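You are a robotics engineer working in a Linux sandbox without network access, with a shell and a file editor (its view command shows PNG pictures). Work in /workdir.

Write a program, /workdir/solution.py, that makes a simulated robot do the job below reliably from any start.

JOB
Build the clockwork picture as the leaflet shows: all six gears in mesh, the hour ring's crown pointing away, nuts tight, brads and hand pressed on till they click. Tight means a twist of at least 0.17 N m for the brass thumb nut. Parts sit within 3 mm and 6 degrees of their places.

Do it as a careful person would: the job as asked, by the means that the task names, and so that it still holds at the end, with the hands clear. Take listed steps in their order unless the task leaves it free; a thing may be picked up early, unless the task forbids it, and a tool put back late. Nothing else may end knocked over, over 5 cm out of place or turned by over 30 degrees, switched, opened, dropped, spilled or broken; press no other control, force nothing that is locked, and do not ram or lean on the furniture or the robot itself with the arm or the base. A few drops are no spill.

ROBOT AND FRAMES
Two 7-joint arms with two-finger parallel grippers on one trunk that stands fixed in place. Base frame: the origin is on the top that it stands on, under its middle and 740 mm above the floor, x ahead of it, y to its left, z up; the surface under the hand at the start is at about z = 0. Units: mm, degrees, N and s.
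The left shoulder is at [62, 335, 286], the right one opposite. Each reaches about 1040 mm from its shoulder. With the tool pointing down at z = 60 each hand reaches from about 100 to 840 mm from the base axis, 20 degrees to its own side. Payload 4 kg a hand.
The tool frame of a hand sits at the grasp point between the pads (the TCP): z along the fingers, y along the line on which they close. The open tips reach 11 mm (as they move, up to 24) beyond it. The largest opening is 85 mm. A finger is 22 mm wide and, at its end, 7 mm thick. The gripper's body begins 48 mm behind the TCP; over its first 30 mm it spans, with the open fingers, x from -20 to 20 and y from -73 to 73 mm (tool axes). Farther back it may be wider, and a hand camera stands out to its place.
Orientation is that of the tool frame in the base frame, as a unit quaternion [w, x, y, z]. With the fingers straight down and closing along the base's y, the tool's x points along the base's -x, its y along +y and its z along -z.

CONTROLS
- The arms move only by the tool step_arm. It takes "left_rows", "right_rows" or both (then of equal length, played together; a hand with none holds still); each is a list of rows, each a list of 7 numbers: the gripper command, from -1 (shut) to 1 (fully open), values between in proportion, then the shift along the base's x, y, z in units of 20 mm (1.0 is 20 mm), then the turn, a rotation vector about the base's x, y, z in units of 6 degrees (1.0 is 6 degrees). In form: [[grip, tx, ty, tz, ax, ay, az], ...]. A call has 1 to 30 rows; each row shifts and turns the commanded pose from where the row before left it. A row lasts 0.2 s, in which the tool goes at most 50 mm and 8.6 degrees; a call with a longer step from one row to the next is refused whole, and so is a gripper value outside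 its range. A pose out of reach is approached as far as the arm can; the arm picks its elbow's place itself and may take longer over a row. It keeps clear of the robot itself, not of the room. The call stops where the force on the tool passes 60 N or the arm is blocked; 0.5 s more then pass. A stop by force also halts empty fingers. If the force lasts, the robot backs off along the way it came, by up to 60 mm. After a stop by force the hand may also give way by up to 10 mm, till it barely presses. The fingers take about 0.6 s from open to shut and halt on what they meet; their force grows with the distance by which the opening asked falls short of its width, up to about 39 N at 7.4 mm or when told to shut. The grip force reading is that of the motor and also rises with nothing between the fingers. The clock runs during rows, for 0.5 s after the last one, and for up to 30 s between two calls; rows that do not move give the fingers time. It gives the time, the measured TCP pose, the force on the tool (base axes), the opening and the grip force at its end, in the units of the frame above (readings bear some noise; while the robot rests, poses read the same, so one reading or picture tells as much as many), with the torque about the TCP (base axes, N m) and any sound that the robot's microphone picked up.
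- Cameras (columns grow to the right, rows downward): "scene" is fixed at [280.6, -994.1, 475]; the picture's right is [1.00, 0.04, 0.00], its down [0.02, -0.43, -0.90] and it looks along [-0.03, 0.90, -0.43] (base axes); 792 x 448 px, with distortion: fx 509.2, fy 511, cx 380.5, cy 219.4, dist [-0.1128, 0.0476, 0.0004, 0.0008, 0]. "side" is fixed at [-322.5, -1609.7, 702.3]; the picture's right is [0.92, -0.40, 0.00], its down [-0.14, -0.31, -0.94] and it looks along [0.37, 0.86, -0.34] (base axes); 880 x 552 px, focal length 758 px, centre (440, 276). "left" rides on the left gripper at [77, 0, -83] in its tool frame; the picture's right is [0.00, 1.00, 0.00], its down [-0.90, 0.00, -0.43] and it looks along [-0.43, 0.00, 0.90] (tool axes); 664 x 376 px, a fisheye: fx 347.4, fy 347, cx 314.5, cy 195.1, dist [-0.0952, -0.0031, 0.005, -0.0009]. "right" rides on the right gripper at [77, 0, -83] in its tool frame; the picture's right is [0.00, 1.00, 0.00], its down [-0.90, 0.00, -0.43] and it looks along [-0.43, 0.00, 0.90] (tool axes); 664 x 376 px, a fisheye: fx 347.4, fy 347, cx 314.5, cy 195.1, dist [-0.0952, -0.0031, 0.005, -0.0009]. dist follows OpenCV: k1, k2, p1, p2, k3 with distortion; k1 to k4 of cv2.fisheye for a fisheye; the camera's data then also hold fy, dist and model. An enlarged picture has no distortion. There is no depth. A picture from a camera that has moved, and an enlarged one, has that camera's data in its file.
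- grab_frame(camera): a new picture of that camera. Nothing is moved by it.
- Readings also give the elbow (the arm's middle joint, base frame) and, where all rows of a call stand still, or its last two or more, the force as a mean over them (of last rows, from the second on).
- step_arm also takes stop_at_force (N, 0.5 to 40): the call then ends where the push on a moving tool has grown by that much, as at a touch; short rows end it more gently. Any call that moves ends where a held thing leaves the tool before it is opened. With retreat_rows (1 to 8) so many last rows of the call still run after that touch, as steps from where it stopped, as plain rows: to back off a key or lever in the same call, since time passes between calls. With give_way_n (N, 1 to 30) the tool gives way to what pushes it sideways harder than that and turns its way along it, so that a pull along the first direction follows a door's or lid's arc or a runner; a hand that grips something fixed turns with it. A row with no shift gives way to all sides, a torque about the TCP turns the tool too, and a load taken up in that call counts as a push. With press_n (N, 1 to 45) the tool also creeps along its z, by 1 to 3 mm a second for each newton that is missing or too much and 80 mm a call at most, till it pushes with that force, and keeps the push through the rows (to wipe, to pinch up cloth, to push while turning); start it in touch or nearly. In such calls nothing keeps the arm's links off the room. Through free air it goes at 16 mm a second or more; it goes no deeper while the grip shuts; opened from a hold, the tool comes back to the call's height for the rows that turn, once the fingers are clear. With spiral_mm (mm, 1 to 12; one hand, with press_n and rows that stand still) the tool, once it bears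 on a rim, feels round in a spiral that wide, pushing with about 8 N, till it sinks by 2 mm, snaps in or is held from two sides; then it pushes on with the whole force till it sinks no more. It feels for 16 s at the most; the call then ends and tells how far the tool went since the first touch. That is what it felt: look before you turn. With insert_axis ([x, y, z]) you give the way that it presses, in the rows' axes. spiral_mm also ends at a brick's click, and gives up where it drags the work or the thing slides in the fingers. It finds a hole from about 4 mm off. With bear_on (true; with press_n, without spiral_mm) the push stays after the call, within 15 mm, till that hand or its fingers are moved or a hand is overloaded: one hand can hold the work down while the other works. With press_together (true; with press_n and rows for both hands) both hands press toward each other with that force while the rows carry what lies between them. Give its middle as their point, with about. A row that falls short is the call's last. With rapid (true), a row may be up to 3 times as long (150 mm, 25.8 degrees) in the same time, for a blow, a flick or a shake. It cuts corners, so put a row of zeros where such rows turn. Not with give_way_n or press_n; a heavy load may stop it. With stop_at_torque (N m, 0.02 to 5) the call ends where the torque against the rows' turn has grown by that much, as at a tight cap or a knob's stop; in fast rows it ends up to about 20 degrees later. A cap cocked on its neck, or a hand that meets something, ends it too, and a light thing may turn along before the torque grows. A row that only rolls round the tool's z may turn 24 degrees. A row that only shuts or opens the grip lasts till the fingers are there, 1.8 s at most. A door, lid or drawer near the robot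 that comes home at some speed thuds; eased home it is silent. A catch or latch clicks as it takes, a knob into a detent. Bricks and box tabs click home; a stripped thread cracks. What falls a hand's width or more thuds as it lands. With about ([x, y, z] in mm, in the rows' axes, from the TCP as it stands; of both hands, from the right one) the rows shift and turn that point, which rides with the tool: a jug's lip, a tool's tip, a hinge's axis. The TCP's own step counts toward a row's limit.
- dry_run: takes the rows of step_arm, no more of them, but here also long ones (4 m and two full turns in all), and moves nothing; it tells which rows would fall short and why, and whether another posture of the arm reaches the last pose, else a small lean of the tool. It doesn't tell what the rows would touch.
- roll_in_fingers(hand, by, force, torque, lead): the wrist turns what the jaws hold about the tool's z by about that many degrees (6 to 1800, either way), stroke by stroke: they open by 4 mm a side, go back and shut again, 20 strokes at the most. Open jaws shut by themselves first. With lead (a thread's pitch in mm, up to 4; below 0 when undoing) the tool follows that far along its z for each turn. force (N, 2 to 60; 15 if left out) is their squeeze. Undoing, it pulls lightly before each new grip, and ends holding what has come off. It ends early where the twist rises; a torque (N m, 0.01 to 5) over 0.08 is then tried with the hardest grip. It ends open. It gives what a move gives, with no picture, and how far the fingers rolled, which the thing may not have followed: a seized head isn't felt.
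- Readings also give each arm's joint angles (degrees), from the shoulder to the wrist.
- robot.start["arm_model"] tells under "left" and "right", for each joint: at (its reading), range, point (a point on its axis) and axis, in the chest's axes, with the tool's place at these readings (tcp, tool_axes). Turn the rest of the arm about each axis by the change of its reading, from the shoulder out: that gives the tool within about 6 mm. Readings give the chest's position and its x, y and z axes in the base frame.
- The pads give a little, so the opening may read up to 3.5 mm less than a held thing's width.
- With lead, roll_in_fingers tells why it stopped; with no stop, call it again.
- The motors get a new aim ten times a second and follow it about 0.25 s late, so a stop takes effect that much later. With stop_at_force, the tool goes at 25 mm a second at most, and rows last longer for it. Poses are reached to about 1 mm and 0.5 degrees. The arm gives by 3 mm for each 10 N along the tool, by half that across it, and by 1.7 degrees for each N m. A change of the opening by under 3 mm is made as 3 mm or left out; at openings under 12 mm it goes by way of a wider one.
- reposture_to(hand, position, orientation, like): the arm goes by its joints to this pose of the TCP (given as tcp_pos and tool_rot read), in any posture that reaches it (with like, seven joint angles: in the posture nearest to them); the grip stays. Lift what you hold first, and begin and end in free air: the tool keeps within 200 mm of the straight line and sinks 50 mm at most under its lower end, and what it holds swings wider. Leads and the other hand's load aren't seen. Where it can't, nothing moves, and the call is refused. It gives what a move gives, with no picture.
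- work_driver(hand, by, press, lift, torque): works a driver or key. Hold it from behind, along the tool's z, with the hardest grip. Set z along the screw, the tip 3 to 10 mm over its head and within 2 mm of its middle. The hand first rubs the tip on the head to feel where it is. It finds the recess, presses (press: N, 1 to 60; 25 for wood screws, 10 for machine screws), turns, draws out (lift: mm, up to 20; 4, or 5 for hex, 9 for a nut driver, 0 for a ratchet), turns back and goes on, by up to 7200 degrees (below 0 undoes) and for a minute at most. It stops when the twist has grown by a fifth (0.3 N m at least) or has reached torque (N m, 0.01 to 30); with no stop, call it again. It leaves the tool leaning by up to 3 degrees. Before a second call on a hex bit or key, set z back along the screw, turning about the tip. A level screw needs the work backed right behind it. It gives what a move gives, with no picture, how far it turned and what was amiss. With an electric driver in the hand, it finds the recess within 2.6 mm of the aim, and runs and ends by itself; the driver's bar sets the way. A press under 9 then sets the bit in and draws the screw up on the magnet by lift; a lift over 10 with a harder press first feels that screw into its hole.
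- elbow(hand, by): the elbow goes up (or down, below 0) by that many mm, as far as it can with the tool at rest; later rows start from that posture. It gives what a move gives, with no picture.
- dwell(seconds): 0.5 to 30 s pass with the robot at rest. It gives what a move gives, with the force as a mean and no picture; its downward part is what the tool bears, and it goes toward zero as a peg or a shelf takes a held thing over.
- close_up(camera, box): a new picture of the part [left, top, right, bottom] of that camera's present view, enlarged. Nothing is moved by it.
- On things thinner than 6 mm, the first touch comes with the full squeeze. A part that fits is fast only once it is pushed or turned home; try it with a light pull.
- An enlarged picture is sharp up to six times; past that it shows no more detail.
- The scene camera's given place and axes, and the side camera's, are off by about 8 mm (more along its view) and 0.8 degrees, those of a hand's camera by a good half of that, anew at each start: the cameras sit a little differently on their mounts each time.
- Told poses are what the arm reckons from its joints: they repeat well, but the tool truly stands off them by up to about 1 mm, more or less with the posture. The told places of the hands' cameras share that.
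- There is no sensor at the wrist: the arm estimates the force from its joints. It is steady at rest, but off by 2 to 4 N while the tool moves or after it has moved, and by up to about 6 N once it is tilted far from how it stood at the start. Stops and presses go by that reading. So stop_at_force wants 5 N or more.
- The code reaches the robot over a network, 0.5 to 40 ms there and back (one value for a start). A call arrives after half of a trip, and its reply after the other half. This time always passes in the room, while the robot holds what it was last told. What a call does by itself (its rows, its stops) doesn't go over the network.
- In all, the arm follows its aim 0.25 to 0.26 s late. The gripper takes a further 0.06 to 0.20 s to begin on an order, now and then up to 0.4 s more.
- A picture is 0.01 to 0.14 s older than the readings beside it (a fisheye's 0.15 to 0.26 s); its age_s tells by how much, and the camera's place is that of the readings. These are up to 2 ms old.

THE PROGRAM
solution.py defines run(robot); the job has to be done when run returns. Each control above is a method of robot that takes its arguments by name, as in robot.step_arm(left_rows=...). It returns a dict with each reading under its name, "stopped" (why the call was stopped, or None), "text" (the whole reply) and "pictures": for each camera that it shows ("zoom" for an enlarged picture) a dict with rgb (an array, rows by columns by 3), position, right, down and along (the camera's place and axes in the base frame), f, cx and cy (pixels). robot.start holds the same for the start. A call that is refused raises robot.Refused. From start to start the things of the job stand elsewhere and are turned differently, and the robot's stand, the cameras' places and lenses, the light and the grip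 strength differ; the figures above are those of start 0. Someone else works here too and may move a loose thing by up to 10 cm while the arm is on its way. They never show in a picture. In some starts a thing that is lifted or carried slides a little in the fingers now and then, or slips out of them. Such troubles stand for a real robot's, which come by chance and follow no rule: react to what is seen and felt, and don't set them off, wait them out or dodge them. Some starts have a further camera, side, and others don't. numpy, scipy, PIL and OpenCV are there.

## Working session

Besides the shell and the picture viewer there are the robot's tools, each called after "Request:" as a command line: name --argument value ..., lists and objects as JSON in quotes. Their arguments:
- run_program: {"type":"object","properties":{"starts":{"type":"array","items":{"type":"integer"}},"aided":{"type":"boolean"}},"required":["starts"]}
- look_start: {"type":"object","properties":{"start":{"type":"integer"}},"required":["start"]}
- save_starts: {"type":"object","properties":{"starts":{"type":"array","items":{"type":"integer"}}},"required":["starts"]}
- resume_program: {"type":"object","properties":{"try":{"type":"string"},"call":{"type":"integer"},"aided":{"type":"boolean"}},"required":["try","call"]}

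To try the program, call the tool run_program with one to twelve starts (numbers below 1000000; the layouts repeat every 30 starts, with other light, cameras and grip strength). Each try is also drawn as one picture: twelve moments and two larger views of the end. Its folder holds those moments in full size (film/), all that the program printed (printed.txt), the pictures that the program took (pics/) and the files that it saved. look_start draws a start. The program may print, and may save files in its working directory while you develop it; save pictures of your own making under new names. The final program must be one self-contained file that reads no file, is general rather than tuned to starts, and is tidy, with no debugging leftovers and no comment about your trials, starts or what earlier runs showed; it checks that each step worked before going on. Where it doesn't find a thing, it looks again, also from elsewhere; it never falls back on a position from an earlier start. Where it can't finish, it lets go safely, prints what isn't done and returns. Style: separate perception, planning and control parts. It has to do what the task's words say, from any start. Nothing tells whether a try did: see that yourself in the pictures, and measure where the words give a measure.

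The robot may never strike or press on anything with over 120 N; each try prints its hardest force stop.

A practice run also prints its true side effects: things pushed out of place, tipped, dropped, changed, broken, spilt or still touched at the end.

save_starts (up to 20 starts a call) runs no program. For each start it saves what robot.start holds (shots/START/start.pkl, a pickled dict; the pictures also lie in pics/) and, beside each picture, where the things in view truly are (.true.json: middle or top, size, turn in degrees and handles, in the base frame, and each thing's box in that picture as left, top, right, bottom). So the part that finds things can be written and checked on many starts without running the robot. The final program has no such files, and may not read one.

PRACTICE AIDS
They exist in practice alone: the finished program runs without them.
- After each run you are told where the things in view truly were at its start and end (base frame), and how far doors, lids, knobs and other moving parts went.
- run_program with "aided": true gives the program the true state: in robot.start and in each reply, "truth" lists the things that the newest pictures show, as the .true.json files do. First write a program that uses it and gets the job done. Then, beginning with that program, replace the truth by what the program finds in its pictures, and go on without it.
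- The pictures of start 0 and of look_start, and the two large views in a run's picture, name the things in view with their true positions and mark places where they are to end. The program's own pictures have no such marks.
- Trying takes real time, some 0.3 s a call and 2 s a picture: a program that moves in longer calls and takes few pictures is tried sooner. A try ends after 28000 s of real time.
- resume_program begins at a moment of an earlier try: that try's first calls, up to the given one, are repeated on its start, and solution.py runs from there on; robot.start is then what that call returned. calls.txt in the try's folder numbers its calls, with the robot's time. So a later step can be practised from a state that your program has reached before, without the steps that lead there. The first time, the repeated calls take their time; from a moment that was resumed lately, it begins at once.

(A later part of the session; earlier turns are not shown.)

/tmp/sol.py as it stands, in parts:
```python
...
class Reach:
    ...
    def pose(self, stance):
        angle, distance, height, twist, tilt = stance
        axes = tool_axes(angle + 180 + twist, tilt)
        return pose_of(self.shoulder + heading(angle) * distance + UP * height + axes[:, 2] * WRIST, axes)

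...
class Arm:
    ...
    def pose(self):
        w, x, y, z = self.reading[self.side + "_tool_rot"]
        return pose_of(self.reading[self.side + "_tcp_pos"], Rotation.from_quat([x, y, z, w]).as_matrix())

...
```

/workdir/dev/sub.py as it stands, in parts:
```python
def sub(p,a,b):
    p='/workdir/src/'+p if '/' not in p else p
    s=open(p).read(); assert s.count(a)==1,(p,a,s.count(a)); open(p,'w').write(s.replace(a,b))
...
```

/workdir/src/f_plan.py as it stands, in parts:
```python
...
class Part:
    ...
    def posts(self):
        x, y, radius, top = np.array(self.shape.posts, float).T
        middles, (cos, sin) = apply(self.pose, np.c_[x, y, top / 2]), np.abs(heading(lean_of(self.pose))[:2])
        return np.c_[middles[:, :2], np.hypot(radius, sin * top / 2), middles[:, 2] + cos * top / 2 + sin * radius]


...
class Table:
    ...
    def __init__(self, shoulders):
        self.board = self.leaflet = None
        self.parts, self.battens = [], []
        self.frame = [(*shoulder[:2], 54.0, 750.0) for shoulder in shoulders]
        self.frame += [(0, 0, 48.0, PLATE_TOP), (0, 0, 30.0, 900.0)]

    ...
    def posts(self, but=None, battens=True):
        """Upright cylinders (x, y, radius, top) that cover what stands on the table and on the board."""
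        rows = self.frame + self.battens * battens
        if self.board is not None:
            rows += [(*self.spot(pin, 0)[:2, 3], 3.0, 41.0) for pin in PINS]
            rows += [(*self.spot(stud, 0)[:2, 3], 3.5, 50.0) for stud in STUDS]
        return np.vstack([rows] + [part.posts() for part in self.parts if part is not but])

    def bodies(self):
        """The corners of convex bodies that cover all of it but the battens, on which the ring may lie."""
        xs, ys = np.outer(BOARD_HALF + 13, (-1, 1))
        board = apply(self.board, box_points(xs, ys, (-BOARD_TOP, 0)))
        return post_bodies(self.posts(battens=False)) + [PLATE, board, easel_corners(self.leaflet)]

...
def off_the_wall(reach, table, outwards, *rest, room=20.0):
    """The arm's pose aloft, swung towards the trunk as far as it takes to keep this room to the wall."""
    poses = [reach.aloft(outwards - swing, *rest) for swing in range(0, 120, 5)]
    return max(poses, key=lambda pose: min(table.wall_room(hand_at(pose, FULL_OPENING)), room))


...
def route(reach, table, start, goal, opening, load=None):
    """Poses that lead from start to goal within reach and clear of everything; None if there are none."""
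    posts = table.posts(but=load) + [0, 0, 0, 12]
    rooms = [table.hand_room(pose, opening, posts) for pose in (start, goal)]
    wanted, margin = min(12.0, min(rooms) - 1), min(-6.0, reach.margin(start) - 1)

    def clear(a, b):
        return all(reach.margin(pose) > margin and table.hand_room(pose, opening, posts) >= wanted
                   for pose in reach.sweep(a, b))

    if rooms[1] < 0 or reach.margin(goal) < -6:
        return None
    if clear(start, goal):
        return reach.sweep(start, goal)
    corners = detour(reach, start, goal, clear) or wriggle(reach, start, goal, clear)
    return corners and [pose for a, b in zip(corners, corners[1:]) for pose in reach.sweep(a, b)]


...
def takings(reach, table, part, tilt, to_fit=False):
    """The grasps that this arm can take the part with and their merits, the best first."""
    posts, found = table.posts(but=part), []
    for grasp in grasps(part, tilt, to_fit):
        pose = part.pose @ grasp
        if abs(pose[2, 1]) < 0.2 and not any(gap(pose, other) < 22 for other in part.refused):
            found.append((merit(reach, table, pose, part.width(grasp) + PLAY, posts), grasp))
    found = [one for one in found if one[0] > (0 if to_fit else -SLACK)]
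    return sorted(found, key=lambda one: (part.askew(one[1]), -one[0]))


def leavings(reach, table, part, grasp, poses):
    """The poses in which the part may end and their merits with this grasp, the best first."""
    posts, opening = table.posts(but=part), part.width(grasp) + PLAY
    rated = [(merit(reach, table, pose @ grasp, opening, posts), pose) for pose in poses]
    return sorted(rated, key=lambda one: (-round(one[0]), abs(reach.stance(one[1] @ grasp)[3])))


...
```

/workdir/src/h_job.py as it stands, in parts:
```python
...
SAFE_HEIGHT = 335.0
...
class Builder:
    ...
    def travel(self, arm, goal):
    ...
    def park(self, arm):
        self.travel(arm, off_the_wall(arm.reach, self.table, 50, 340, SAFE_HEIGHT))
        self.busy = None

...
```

Request:
run_program --starts '[22,52,82,112,111,119]' --aided true

```text
start 22: the program ran to its end; ended at 1334 s after 476 calls; force stops 0; side effects: none; picture: runs/060_start22/film.png
truly, at the start (base frame, mm): largest brass gear middle [472.0, 148.0, 14.0], turned -15.0 degrees; large pewter gear middle [250.0, -419.0, 7.0], turned 132.0 degrees; smallest copper gear middle [400.0, 274.0, 7.0], turned -151.0 degrees; medium brass gear middle [215.0, -226.0, 7.0], turned 176.0 degrees; small pewter gear middle [94.0, -72.0, 7.0], turned -98.0 degrees; broad copper gear middle [270.0, -307.0, 7.0], turned 14.0 degrees; copper spacer middle [210.0, 128.0, 7.0], turned -124.0 degrees; copper spacer middle [247.0, 119.0, 7.0], turned 6.0 degrees; hour ring middle [223.0, 253.0, 12.0], turned 6.0 degrees; enamel brad middle [158.0, -192.0, 6.0], turned -159.0 degrees; enamel brad middle [-6.0, -282.0, 6.0], turned -3.0 degrees; enamel brad middle [44.0, -131.0, 6.0], turned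 162.0 degrees; enamel brad middle [146.0, -12.0, 6.0], turned -51.0 degrees; enamel brad middle [395.0, 34.0, 6.0], turned -175.0 degrees; brass thumb nut middle [343.0, 128.0, 7.0], turned -76.0 degrees; brass thumb nut middle [93.0, 196.0, 7.0], turned -8.0 degrees
truly, at the end (base frame, mm): largest brass gear middle [265.0, 22.0, 34.0], turned 52.0 degrees; large pewter gear middle [278.0, -35.0, 27.0], turned -113.0 degrees; smallest copper gear middle [242.0, -60.0, 27.0], turned 174.0 degrees; medium brass gear middle [233.0, -96.0, 27.0], turned -138.0 degrees; small pewter gear middle [271.0, -108.0, 27.0], turned -73.0 degrees; broad copper gear middle [297.0, -142.0, 27.0], turned 110.0 degrees; copper spacer middle [319.0, 21.0, 25.0], turned 86.0 degrees; copper spacer middle [213.0, 22.0, 25.0], turned -83.0 degrees; hour ring middle [272.0, 22.0, 34.0], turned -90.0 degrees; enamel brad middle [233.0, -95.0, 40.0], turned -46.0 degrees; enamel brad middle [297.0, -141.0, 40.0], turned 165.0 degrees; enamel brad middle [242.0, -60.0, 40.0], turned -75.0 degrees; enamel brad middle [271.0, -108.0, 40.0], turned 30.0 degrees; enamel brad middle [278.0, -35.0, 40.0], turned -75.0 degrees; brass thumb nut middle [319.0, 22.0, 44.0], turned -14.0 degrees; brass thumb nut middle [213.0, 22.0, 44.0], turned 73.0 degrees
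[476] DONE 17
ll 86 ls -64 lw 182 rl 146 rs -79 rw 178

start 52: the program ran to its end; ended at 1394 s after 496 calls; force stops 0; side effects: none; picture: runs/060_start52/film.png
truly, at the start (base frame, mm): largest brass gear middle [472.0, 148.0, 14.0], turned -15.0 degrees; large pewter gear middle [250.0, -419.0, 7.0], turned 132.0 degrees; smallest copper gear middle [400.0, 274.0, 7.0], turned -151.0 degrees; medium brass gear middle [215.0, -226.0, 7.0], turned 176.0 degrees; small pewter gear middle [94.0, -72.0, 7.0], turned -98.0 degrees; broad copper gear middle [270.0, -307.0, 7.0], turned 14.0 degrees; copper spacer middle [210.0, 128.0, 7.0], turned -124.0 degrees; copper spacer middle [247.0, 119.0, 7.0], turned 6.0 degrees; hour ring middle [223.0, 253.0, 12.0], turned 6.0 degrees; enamel brad middle [158.0, -192.0, 6.0], turned -159.0 degrees; enamel brad middle [-6.0, -282.0, 6.0], turned -3.0 degrees; enamel brad middle [44.0, -131.0, 6.0], turned 162.0 degrees; enamel brad middle [146.0, -12.0, 6.0], turned -51.0 degrees; enamel brad middle [395.0, 34.0, 6.0], turned -175.0 degrees; brass thumb nut middle [343.0, 128.0, 7.0], turned -76.0 degrees; brass thumb nut middle [93.0, 196.0, 7.0], turned -8.0 degrees
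truly, at the end (base frame, mm): largest brass gear middle [264.0, 21.0, 34.0], turned 42.0 degrees; large pewter gear middle [277.0, -35.0, 27.0], turned 159.0 degrees; smallest copper gear middle [242.0, -60.0, 27.0], turned -133.0 degrees; medium brass gear middle [232.0, -96.0, 27.0], turned -150.0 degrees; small pewter gear middle [270.0, -108.0, 27.0], turned -122.0 degrees; broad copper gear middle [296.0, -142.0, 27.0], turned 80.0 degrees; copper spacer middle [318.0, 22.0, 25.0], turned -77.0 degrees; copper spacer middle [212.0, 22.0, 25.0], turned -84.0 degrees; hour ring middle [271.0, 22.0, 34.0], turned -90.0 degrees; enamel brad middle [232.0, -95.0, 40.0], turned -75.0 degrees; enamel brad middle [296.0, -142.0, 40.0], turned 0.0 degrees; enamel brad middle [241.0, -60.0, 40.0], turned -150.0 degrees; enamel brad middle [270.0, -108.0, 40.0], turned -135.0 degrees; enamel brad middle [276.0, -35.0, 40.0], turned -90.0 degrees; brass thumb nut middle [317.0, 21.0, 44.0], turned 9.0 degrees; brass thumb nut middle [211.0, 21.0, 44.0], turned 61.0 degrees
[496] DONE 17
ll 86 ls -68 lw 180 rl 151 rs -78 rw 149

start 82: the program ran to its end; ended at 1390 s after 526 calls; force stops 0; side effects: none; picture: runs/060_start82/film.png
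truly, at the start (base frame, mm): largest brass gear middle [472.0, 148.0, 14.0], turned -15.0 degrees; large pewter gear middle [250.0, -419.0, 7.0], turned 132.0 degrees; smallest copper gear middle [400.0, 274.0, 7.0], turned -151.0 degrees; medium brass gear middle [215.0, -226.0, 7.0], turned 176.0 degrees; small pewter gear middle [94.0, -72.0, 7.0], turned -98.0 degrees; broad copper gear middle [270.0, -307.0, 7.0], turned 14.0 degrees; copper spacer middle [210.0, 128.0, 7.0], turned -124.0 degrees; copper spacer middle [247.0, 119.0, 7.0], turned 6.0 degrees; hour ring middle [223.0, 253.0, 12.0], turned 6.0 degrees; enamel brad middle [158.0, -192.0, 6.0], turned -159.0 degrees; enamel brad middle [-6.0, -282.0, 6.0], turned -3.0 degrees; enamel brad middle [44.0, -131.0, 6.0], turned 162.0 degrees; enamel brad middle [146.0, -12.0, 6.0], turned -51.0 degrees; enamel brad middle [395.0, 34.0, 6.0], turned -175.0 degrees; brass thumb nut middle [343.0, 128.0, 7.0], turned -76.0 degrees; brass thumb nut middle [93.0, 196.0, 7.0], turned -8.0 degrees
truly, at the end (base frame, mm): largest brass gear middle [266.0, 22.0, 34.0], turned 42.0 degrees; large pewter gear middle [278.0, -35.0, 27.0], turned -2.0 degrees; smallest copper gear middle [243.0, -59.0, 27.0], turned 154.0 degrees; medium brass gear middle [233.0, -95.0, 27.0], turned 108.0 degrees; small pewter gear middle [271.0, -108.0, 27.0], turned -90.0 degrees; broad copper gear middle [297.0, -141.0, 27.0], turned 101.0 degrees; copper spacer middle [319.0, 22.0, 25.0], turned 88.0 degrees; copper spacer middle [213.0, 22.0, 25.0], turned -83.0 degrees; hour ring middle [273.0, 22.0, 34.0], turned -90.0 degrees; enamel brad middle [233.0, -95.0, 40.0], turned -75.0 degrees; enamel brad middle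 [297.0, -141.0, 40.0], turned 135.0 degrees; enamel brad middle [243.0, -60.0, 40.0], turned -90.0 degrees; enamel brad middle [271.0, -108.0, 40.0], turned 30.0 degrees; enamel brad middle [278.0, -35.0, 40.0], turned -90.0 degrees; brass thumb nut middle [319.0, 22.0, 44.0], turned -20.0 degrees; brass thumb nut middle [213.0, 22.0, 44.0], turned 69.0 degrees
[181] Setback: the fingers missed the medium brass gear
[187] Setback: the medium brass gear was not where it had been
[205] Setback: the left arm did not get there: stopped in row 6 (left hand): the held thing left the tool; the commanded pose is now the
[526] DONE 17
ll 84 ls -64 lw 180 rl 157 rs -78 rw 169

start 112: the program ran to its end; ended at 1323 s after 517 calls; force stops 0; side effects: none; picture: runs/060_start112/film.png
truly, at the start (base frame, mm): largest brass gear middle [472.0, 148.0, 14.0], turned -15.0 degrees; large pewter gear middle [250.0, -419.0, 7.0], turned 132.0 degrees; smallest copper gear middle [400.0, 274.0, 7.0], turned -151.0 degrees; medium brass gear middle [215.0, -226.0, 7.0], turned 176.0 degrees; small pewter gear middle [94.0, -72.0, 7.0], turned -98.0 degrees; broad copper gear middle [270.0, -307.0, 7.0], turned 14.0 degrees; copper spacer middle [210.0, 128.0, 7.0], turned -124.0 degrees; copper spacer middle [247.0, 119.0, 7.0], turned 6.0 degrees; hour ring middle [223.0, 253.0, 12.0], turned 6.0 degrees; enamel brad middle [158.0, -192.0, 6.0], turned -159.0 degrees; enamel brad middle [-6.0, -282.0, 6.0], turned -3.0 degrees; enamel brad middle [44.0, -131.0, 6.0], turned 162.0 degrees; enamel brad middle [146.0, -12.0, 6.0], turned -51.0 degrees; enamel brad middle [395.0, 34.0, 6.0], turned -175.0 degrees; brass thumb nut middle [343.0,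 128.0, 7.0], turned -76.0 degrees; brass thumb nut middle [93.0, 196.0, 7.0], turned -8.0 degrees
truly, at the end (base frame, mm): largest brass gear middle [265.0, 22.0, 34.0], turned 42.0 degrees; large pewter gear middle [277.0, -35.0, 27.0], turned -22.0 degrees; smallest copper gear middle [242.0, -60.0, 27.0], turned 12.0 degrees; medium brass gear middle [233.0, -96.0, 27.0], turned -149.0 degrees; small pewter gear middle [270.0, -107.0, 27.0], turned -60.0 degrees; broad copper gear middle [297.0, -141.0, 27.0], turned 122.0 degrees; copper spacer middle [318.0, 22.0, 25.0], turned 87.0 degrees; copper spacer middle [212.0, 21.0, 25.0], turned -68.0 degrees; hour ring middle [272.0, 22.0, 34.0], turned -90.0 degrees; enamel brad middle [233.0, -95.0, 40.0], turned -75.0 degrees; enamel brad middle [297.0, -141.0, 40.0], turned 150.0 degrees; enamel brad middle [242.0, -60.0, 40.0], turned -150.0 degrees; enamel brad middle [271.0, -108.0, 40.0], turned -165.0 degrees; enamel brad middle [277.0, -35.0, 40.0], turned -75.0 degrees; brass thumb nut middle [318.0, 22.0, 44.0], turned -15.0 degrees; brass thumb nut middle [212.0, 22.0, 44.0], turned -134.0 degrees
[308] Setback: the fingers missed the enamel brad
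[315] Setback: the enamel brad was not where it had been
[517] DONE 17
ll 84 ls -69 lw 179 rl 154 rs -79 rw 182

start 111: the program ran to its end; ended at 1383 s after 541 calls; force stops 0; side effects: none; picture: runs/060_start111/film.png
truly, at the start (base frame, mm): largest brass gear middle [219.0, 369.0, 14.0], turned -60.0 degrees; large pewter gear middle [302.0, -84.0, 7.0], turned -163.0 degrees; smallest copper gear middle [748.0, 412.0, 7.0], turned -20.0 degrees; medium brass gear middle [86.0, 201.0, 7.0], turned -136.0 degrees; small pewter gear middle [-8.0, 101.0, 7.0], turned 92.0 degrees; broad copper gear middle [187.0, 98.0, 7.0], turned -113.0 degrees; copper spacer middle [333.0, 448.0, 7.0], turned -145.0 degrees; copper spacer middle [274.0, 469.0, 7.0], turned 126.0 degrees; hour ring middle [542.0, 450.0, 12.0], turned -45.0 degrees; enamel brad middle [153.0, -79.0, 6.0], turned 24.0 degrees; enamel brad middle [59.0, -153.0, 6.0], turned 143.0 degrees; enamel brad middle [127.0, 152.0, 6.0], turned -75.0 degrees; enamel brad middle [60.0, 44.0, 6.0], turned -2.0 degrees; enamel brad middle [653.0, 503.0, 6.0], turned -114.0 degrees; brass thumb nut middle [277.0, 298.0, 7.0], turned 137.0 degrees; brass thumb nut middle [412.0, 578.0, 7.0], turned 32.0 degrees
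truly, at the end (base frame, mm): largest brass gear middle [414.0, 253.0, 34.0], turned 111.0 degrees; large pewter gear middle [383.0, 204.0, 27.0], turned -33.0 degrees; smallest copper gear middle [341.0, 212.0, 27.0], turned -95.0 degrees; medium brass gear middle [309.0, 193.0, 27.0], turned -45.0 degrees; small pewter gear middle [327.0, 158.0, 27.0], turned 81.0 degrees; broad copper gear middle [323.0, 115.0, 27.0], turned 118.0 degrees; copper spacer middle [453.0, 215.0, 25.0], turned -133.0 degrees; copper spacer middle [377.0, 291.0, 25.0], turned 145.0 degrees; hour ring middle [419.0, 249.0, 34.0], turned -135.0 degrees; enamel brad middle [383.0, 204.0, 40.0], turned 165.0 degrees; enamel brad middle [341.0, 212.0, 40.0], turned -60.0 degrees; enamel brad middle [309.0, 193.0, 40.0], turned -120.0 degrees; enamel brad middle [322.0, 115.0, 40.0], turned -120.0 degrees; enamel brad middle [327.0, 158.0, 40.0], turned -60.0 degrees; brass thumb nut middle [377.0, 290.0, 44.0], turned 166.0 degrees; brass thumb nut middle [452.0, 216.0, 44.0], turned 75.0 degrees
[174] Setback: the left arm did not get there: stopped in row 8 (left hand): the held thing left the tool; the commanded pose is now the
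[186] Setback: the left arm did not get there: stopped in row 14 (left hand): the held thing left the tool; the commanded pose is now th
[437] Setback: the left arm did not get there: stopped in row 6 (left hand): the held thing left the tool; the commanded pose is now the
[541] DONE 17
ll 97 ls -59 lw 268 rl 166 rs -76 rw 48

start 119: the program ran to its end; ended at 1311 s after 504 calls; force stops 0; side effects: none; picture: runs/060_start119/film.png
truly, at the start (base frame, mm): largest brass gear middle [225.0, -42.0, 14.0], turned -152.0 degrees; large pewter gear middle [421.0, -642.0, 7.0], turned -178.0 degrees; smallest copper gear middle [42.0, 71.0, 7.0], turned -50.0 degrees; medium brass gear middle [556.0, -748.0, 7.0], turned 48.0 degrees; small pewter gear middle [797.0, -318.0, 7.0], turned 149.0 degrees; broad copper gear middle [254.0, -402.0, 7.0], turned -115.0 degrees; copper spacer middle [228.0, -289.0, 7.0], turned -10.0 degrees; copper spacer middle [247.0, -138.0, 7.0], turned 5.0 degrees; hour ring middle [116.0, -94.0, 12.0], turned 45.0 degrees; enamel brad middle [553.0, -284.0, 6.0], turned -17.0 degrees; enamel brad middle [320.0, -494.0, 6.0], turned -174.0 degrees; enamel brad middle [502.0, -506.0, 6.0], turned -19.0 degrees; enamel brad middle [659.0, -382.0, 6.0], turned -56.0 degrees; enamel brad middle [129.0, 23.0, 6.0], turned 166.0 degrees; brass thumb nut middle [197.0, 125.0, 7.0], turned 168.0 degrees; brass thumb nut middle [142.0, 72.0, 7.0], turned -156.0 degrees
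truly, at the end (base frame, mm): largest brass gear middle [312.0, -222.0, 34.0], turned -53.0 degrees; large pewter gear middle [361.0, -253.0, 27.0], turned -1.0 degrees; smallest copper gear middle [354.0, -295.0, 27.0], turned -45.0 degrees; medium brass gear middle [372.0, -327.0, 27.0], turned 173.0 degrees; small pewter gear middle [408.0, -309.0, 27.0], turned -69.0 degrees; broad copper gear middle [450.0, -314.0, 27.0], turned 6.0 degrees; copper spacer middle [275.0, -258.0, 25.0], turned 20.0 degrees; copper spacer middle [350.0, -184.0, 25.0], turned -54.0 degrees; hour ring middle [317.0, -216.0, 34.0], turned -45.0 degrees; enamel brad middle [372.0, -327.0, 40.0], turned 75.0 degrees; enamel brad middle [361.0, -253.0, 40.0], turned -135.0 degrees; enamel brad middle [354.0, -295.0, 40.0], turned 75.0 degrees; enamel brad middle [408.0, -309.0, 40.0], turned 60.0 degrees; enamel brad middle [450.0, -314.0, 40.0], turned 15.0 degrees; brass thumb nut middle [275.0, -259.0, 44.0], turned -105.0 degrees; brass thumb nut middle [350.0, -184.0, 44.0], turned -120.0 degrees
[154] Setback: the right arm did not get there: it fell short
[504] DONE 17
ll 152 ls -46 lw 43 rl 100 rs -62 rw 152
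```

```bash
cd /workdir && for d in runs/060_*; do echo $d $(grep -h "WRIGGLE\|STRAIGHTEN\|skipped" $d/trace.txt | cut -c1-70 | tr -s ' ' | tr '\n' ';'); done; grep -n "" runs/060_start119/trace.txt | sed -n '/step 2 /,/step 3 /p' | grep -v "blob\|fits" | cut -c1-190 | grep -v "left_\|chest" | head -34; grep "^15[3-9] \|^16[0-3] " runs/060_start119/links.txt | cut -c1-130
```

```text
runs/060_start111 [5] STRAIGHTEN left;[7] STRAIGHTEN right;
runs/060_start112 [5] STRAIGHTEN left;[7] STRAIGHTEN right;[350] WRIGGLE 0.64 3;
runs/060_start119 [5] STRAIGHTEN left;[7] STRAIGHTEN right;[154] STRAIGHTEN right;
runs/060_start22 [5] STRAIGHTEN left;[7] STRAIGHTEN right;[309] WRIGGLE 0.02 3;[316] WRIGGLE 0.53 3;
runs/060_start52 [5] STRAIGHTEN left;[7] STRAIGHTEN right;
runs/060_start82 [5] STRAIGHTEN left;[7] STRAIGHTEN right;[211] skipped the left arm did not get there: out of reach;[211] skipped the left arm has no clear way;[216] skipped the left arm did not get there: out of reach;[366] WRIGGLE 2.63 4;
71:[146] == step 2 smallest copper gear t 278.3
74:[151]     covered []
75:[151]     spots [([35.0, 69.0], 0.7), ([-170.0, 194.0], 0.69), ([-230.0, 160.0], 0.65), ([-152.0, 212.0], 0.62)]
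77:[152]     picked [ 41.85  71.07  -0.02  -0.     0.02 -14.26]
78:[154]     MISS 184.48 clock: 298.4
87:right_tcp_pos: [243.2, 10.1, 144.9]
88:right_tool_rot: [0.064, 0.931, 0.304, -0.19]
89:right_wrist_force: [1.3, -0.9, 1.2]
90:right_torque: [-0.02, 0.19, -0.17]
91:right_opening: 31.7
92:right_finger_force: 0.1
93:right_joint angles: [42.6, 38.8, -21.1, 90.8, 3.5, 73.6, -27.3]
94:right_elbow: [256.8, -156.9, 614.7]
95:right hand out of reach, approached as far as the arm can: row 19 (row 19: the arm would meet the other arm;
96:[154] Setback: the right arm did not get there: it fell short
97:[154] == setback t 298.4
98:[154]   STRAIGHTEN right
99:[158]   lies smallest copper gear right [ 41.49  70.57  -0.04  -0.04   0.06 -13.48] 0.97 0.97 [ 91.15 508.22  38.67  -5.41  20.  ]
100:[160]     feel [0.51 0.43 0.25] [1.2, 0.9, 0.3] None
101:[161]   opening 15.8 [0.41 0.43 0.25]
102:[161]   resting [213.74 -83.34   3.  ] 0.0 [ 57.21 399.11  38.63  -3.04  20.17]
103:[165]     feel [-0.34  0.43  2.25] [-0.7, 0.2, 3.4] None
104:[169]   lies smallest copper gear right [214.28 -83.01  -0.02  -0.03   0.01 -44.98] 0.98 0.98 [ 58.08 290.6   56.   -23.08   0.  ]
105:[171]     feel [ 0.12 -0.69  0.32] [1.9, -0.4, 2.0] None
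106:[172]   opening 14.8 [ 0.22 -0.69  0.42]
107:[173]   held [ 0.25 -0.61 32.32] [-0.32  0.59  0.03 -0.01 -0.1  -2.65] 0.95 0.51
108:[176]   board [ 364.   -272.45   18.22    0.02    0.01   45.66]
109:[177]   held [-0.07 -0.02 32.35] [-0.66  0.1   0.3  -0.02 -0.28 -0.29] 0.97 0.51
110:[179]     feel [-0.19 -0.16  0.43] [0.2, 0.0, 3.8] None
111:[179]   short -0.57
112:[182]   board [ 363.96 -272.35   17.88    0.02    0.05   45.65]
113:[183]   seat [ 0.07  0.17 -0.46 -0.31  0.09  0.09] 0.93 0.93
114:[183] == step 3 medium brass gear t 351.0
153 left [-25. 340. 360.  -0.  -0.] [46.5, 3.9, 23.8, 97.4, -1.8, 79.0, 2.5] [ 85.8 310.9 704.8] {'wall': 58, 'swivel': -24, 'leaf
154 right [ 56. 499. 144. -20.  23.] [42.6, 38.8, -21.1, 90.8, 3.5, 73.6, -27.3] [ 256.8 -156.9  614.7] {'wall': 152, 'swivel': -2
155 right [ 56. 499. 360. -20.  23.] [42.9, 27.9, -22.4, 66.5, -0.5, 107.9, -28.8] [ 207.1 -202.1  659. ] {'wall': 152, 'swivel': 
156 right [ -5. 328. 384.   0.  -0.] [-4.0, 2.2, 1.4, 94.5, 0.0, 83.0, 0.4] [  76.  -336.7  706. ] {'wall': 437, 'swivel': -1, 'le
157 right [ 88. 511. 113.  -2.  20.] [69.2, 45.1, -31.0, 89.7, 18.5, 71.8, -19.6] [171.1 -56.  584.8] {'wall': 264, 'swivel': -31,
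159 right [ 90. 510.  68.  -4.  20.] [72.0, 49.1, -29.6, 91.7, 19.8, 65.8, -22.4] [162.8 -31.  564. ] {'wall': 278, 'swivel': -30,
160 right [ 91. 510.  38.  -5.  20.] [73.9, 52.0, -28.5, 92.4, 20.7, 62.1, -24.2] [157.1 -15.  546.9] {'wall': 286, 'swivel': -28,
161 right [ 91. 509.  39.  -6.  20.] [74.4, 51.9, -28.3, 92.5, 20.9, 62.1, -24.6] [155.1 -14.  547.9] {'wall': 288, 'swivel': -28,
162 right [ 89. 510.  97.  -3.  20.] [70.8, 46.1, -29.9, 90.7, 18.9, 69.5, -20.8] [164.9 -48.  580.1] {'wall': 271, 'swivel': -30,
163 right [ 57. 399.  98.  -3.  20.] [40.4, 34.5, -23.7, 113.3, 13.1, 55.6, -18.0] [ 244.  -181.1  634.1] {'wall': 253, 'swivel': 
```

```bash
cd /workdir && grep "^20[6-8] \|^21[1267] " runs/060_start82/links.txt | cut -c1-120; cat > /tmp/e.py <<'E'
exec(open('/workdir/dev/sub.py').read())
sub('f_plan.py','''        self.parts, self.battens = [], []
''','''        self.parts, self.battens = [], []
        self.parking = {}  # for each arm's reach, the pose in which its hand waits while the other works
''')
sub('f_plan.py','''    def bodies(self):''','''    def obstacles(self, reach, load):
        """The posts that this arm has to keep clear of, the other arm's waiting hand among them."""
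        hands = [(*pose[:2, 3], 105.0, 750.0) for other, pose in self.parking.items() if other is not reach]
        return np.vstack([self.posts(but=load), *hands])

    def bodies(self):''')
sub('f_plan.py','posts = table.posts(but=load) + [0, 0, 0, 12]','posts = table.obstacles(reach, load) + [0, 0, 0, 12]')
sub('f_plan.py','posts, found = table.posts(but=part), []','posts, found = table.obstacles(reach, part), []')
sub('f_plan.py','posts, opening = table.posts(but=part), part','posts, opening = table.obstacles(reach, part), part')
sub('h_job.py','''        self.travel(arm, off_the_wall(arm.reach, self.table, 50, 340, SAFE_HEIGHT))
''','''        self.table.parking[arm.reach] = off_the_wall(arm.reach, self.table, 50, 340, SAFE_HEIGHT)
        self.travel(arm, self.table.parking[arm.reach])
''')
E
python /tmp/e.py; python dev/build.py; cp solution.py dev/solution_v061.py; cp -r src dev/src_v061; python -m pyflakes solution.py 2>&1 | head -3
```

```text
206 left [-79. 600. 116.  59.  -0.] [72.9, 51.4, -12.7, 68.1, 11.5, 61.7, -66.4] [162.   18.1 549. ] {'wall': 481, 'swiv
207 left [-79. 599. 241.   1.  -0.] [67.3, 46.5, -26.5, 56.9, 19.0, 80.3, -12.3] [181.9  52.1 576.8] {'wall': 474, 'swiv
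208 left [-79. 599. 242.   1.  -0.] [67.4, 46.4, -26.4, 57.1, 19.1, 80.1, -12.3] [182.   52.9 577.9] {'wall': 473, 'swiv
211 left [-79. 599. 242.   1.  -0.] [67.4, 46.4, -26.4, 57.1, 19.1, 80.1, -12.3] [182.   52.9 577.9] {'wall': 473, 'swiv
212 left [ -78.  603.  186. -109.    0.] [58.1, 54.9, -47.7, 61.2, 38.5, 78.2, 86.8] [246.9  44.  532.1] {'wall': 408, '
216 left [ -78.  603.  186. -109.    0.] [58.1, 54.9, -47.7, 61.2, 38.5, 78.2, 86.7] [246.9  44.  532.1] {'wall': 408, '
217 left [-62. 329. 274.  20.  -0.] [39.5, 8.2, -25.3, 109.8, 4.1, 62.6, -24.4] [108.  298.  703.2] {'wall': 442, 'swive
2039 lines; long: [] []
python3.13: No module named pyflakes
```

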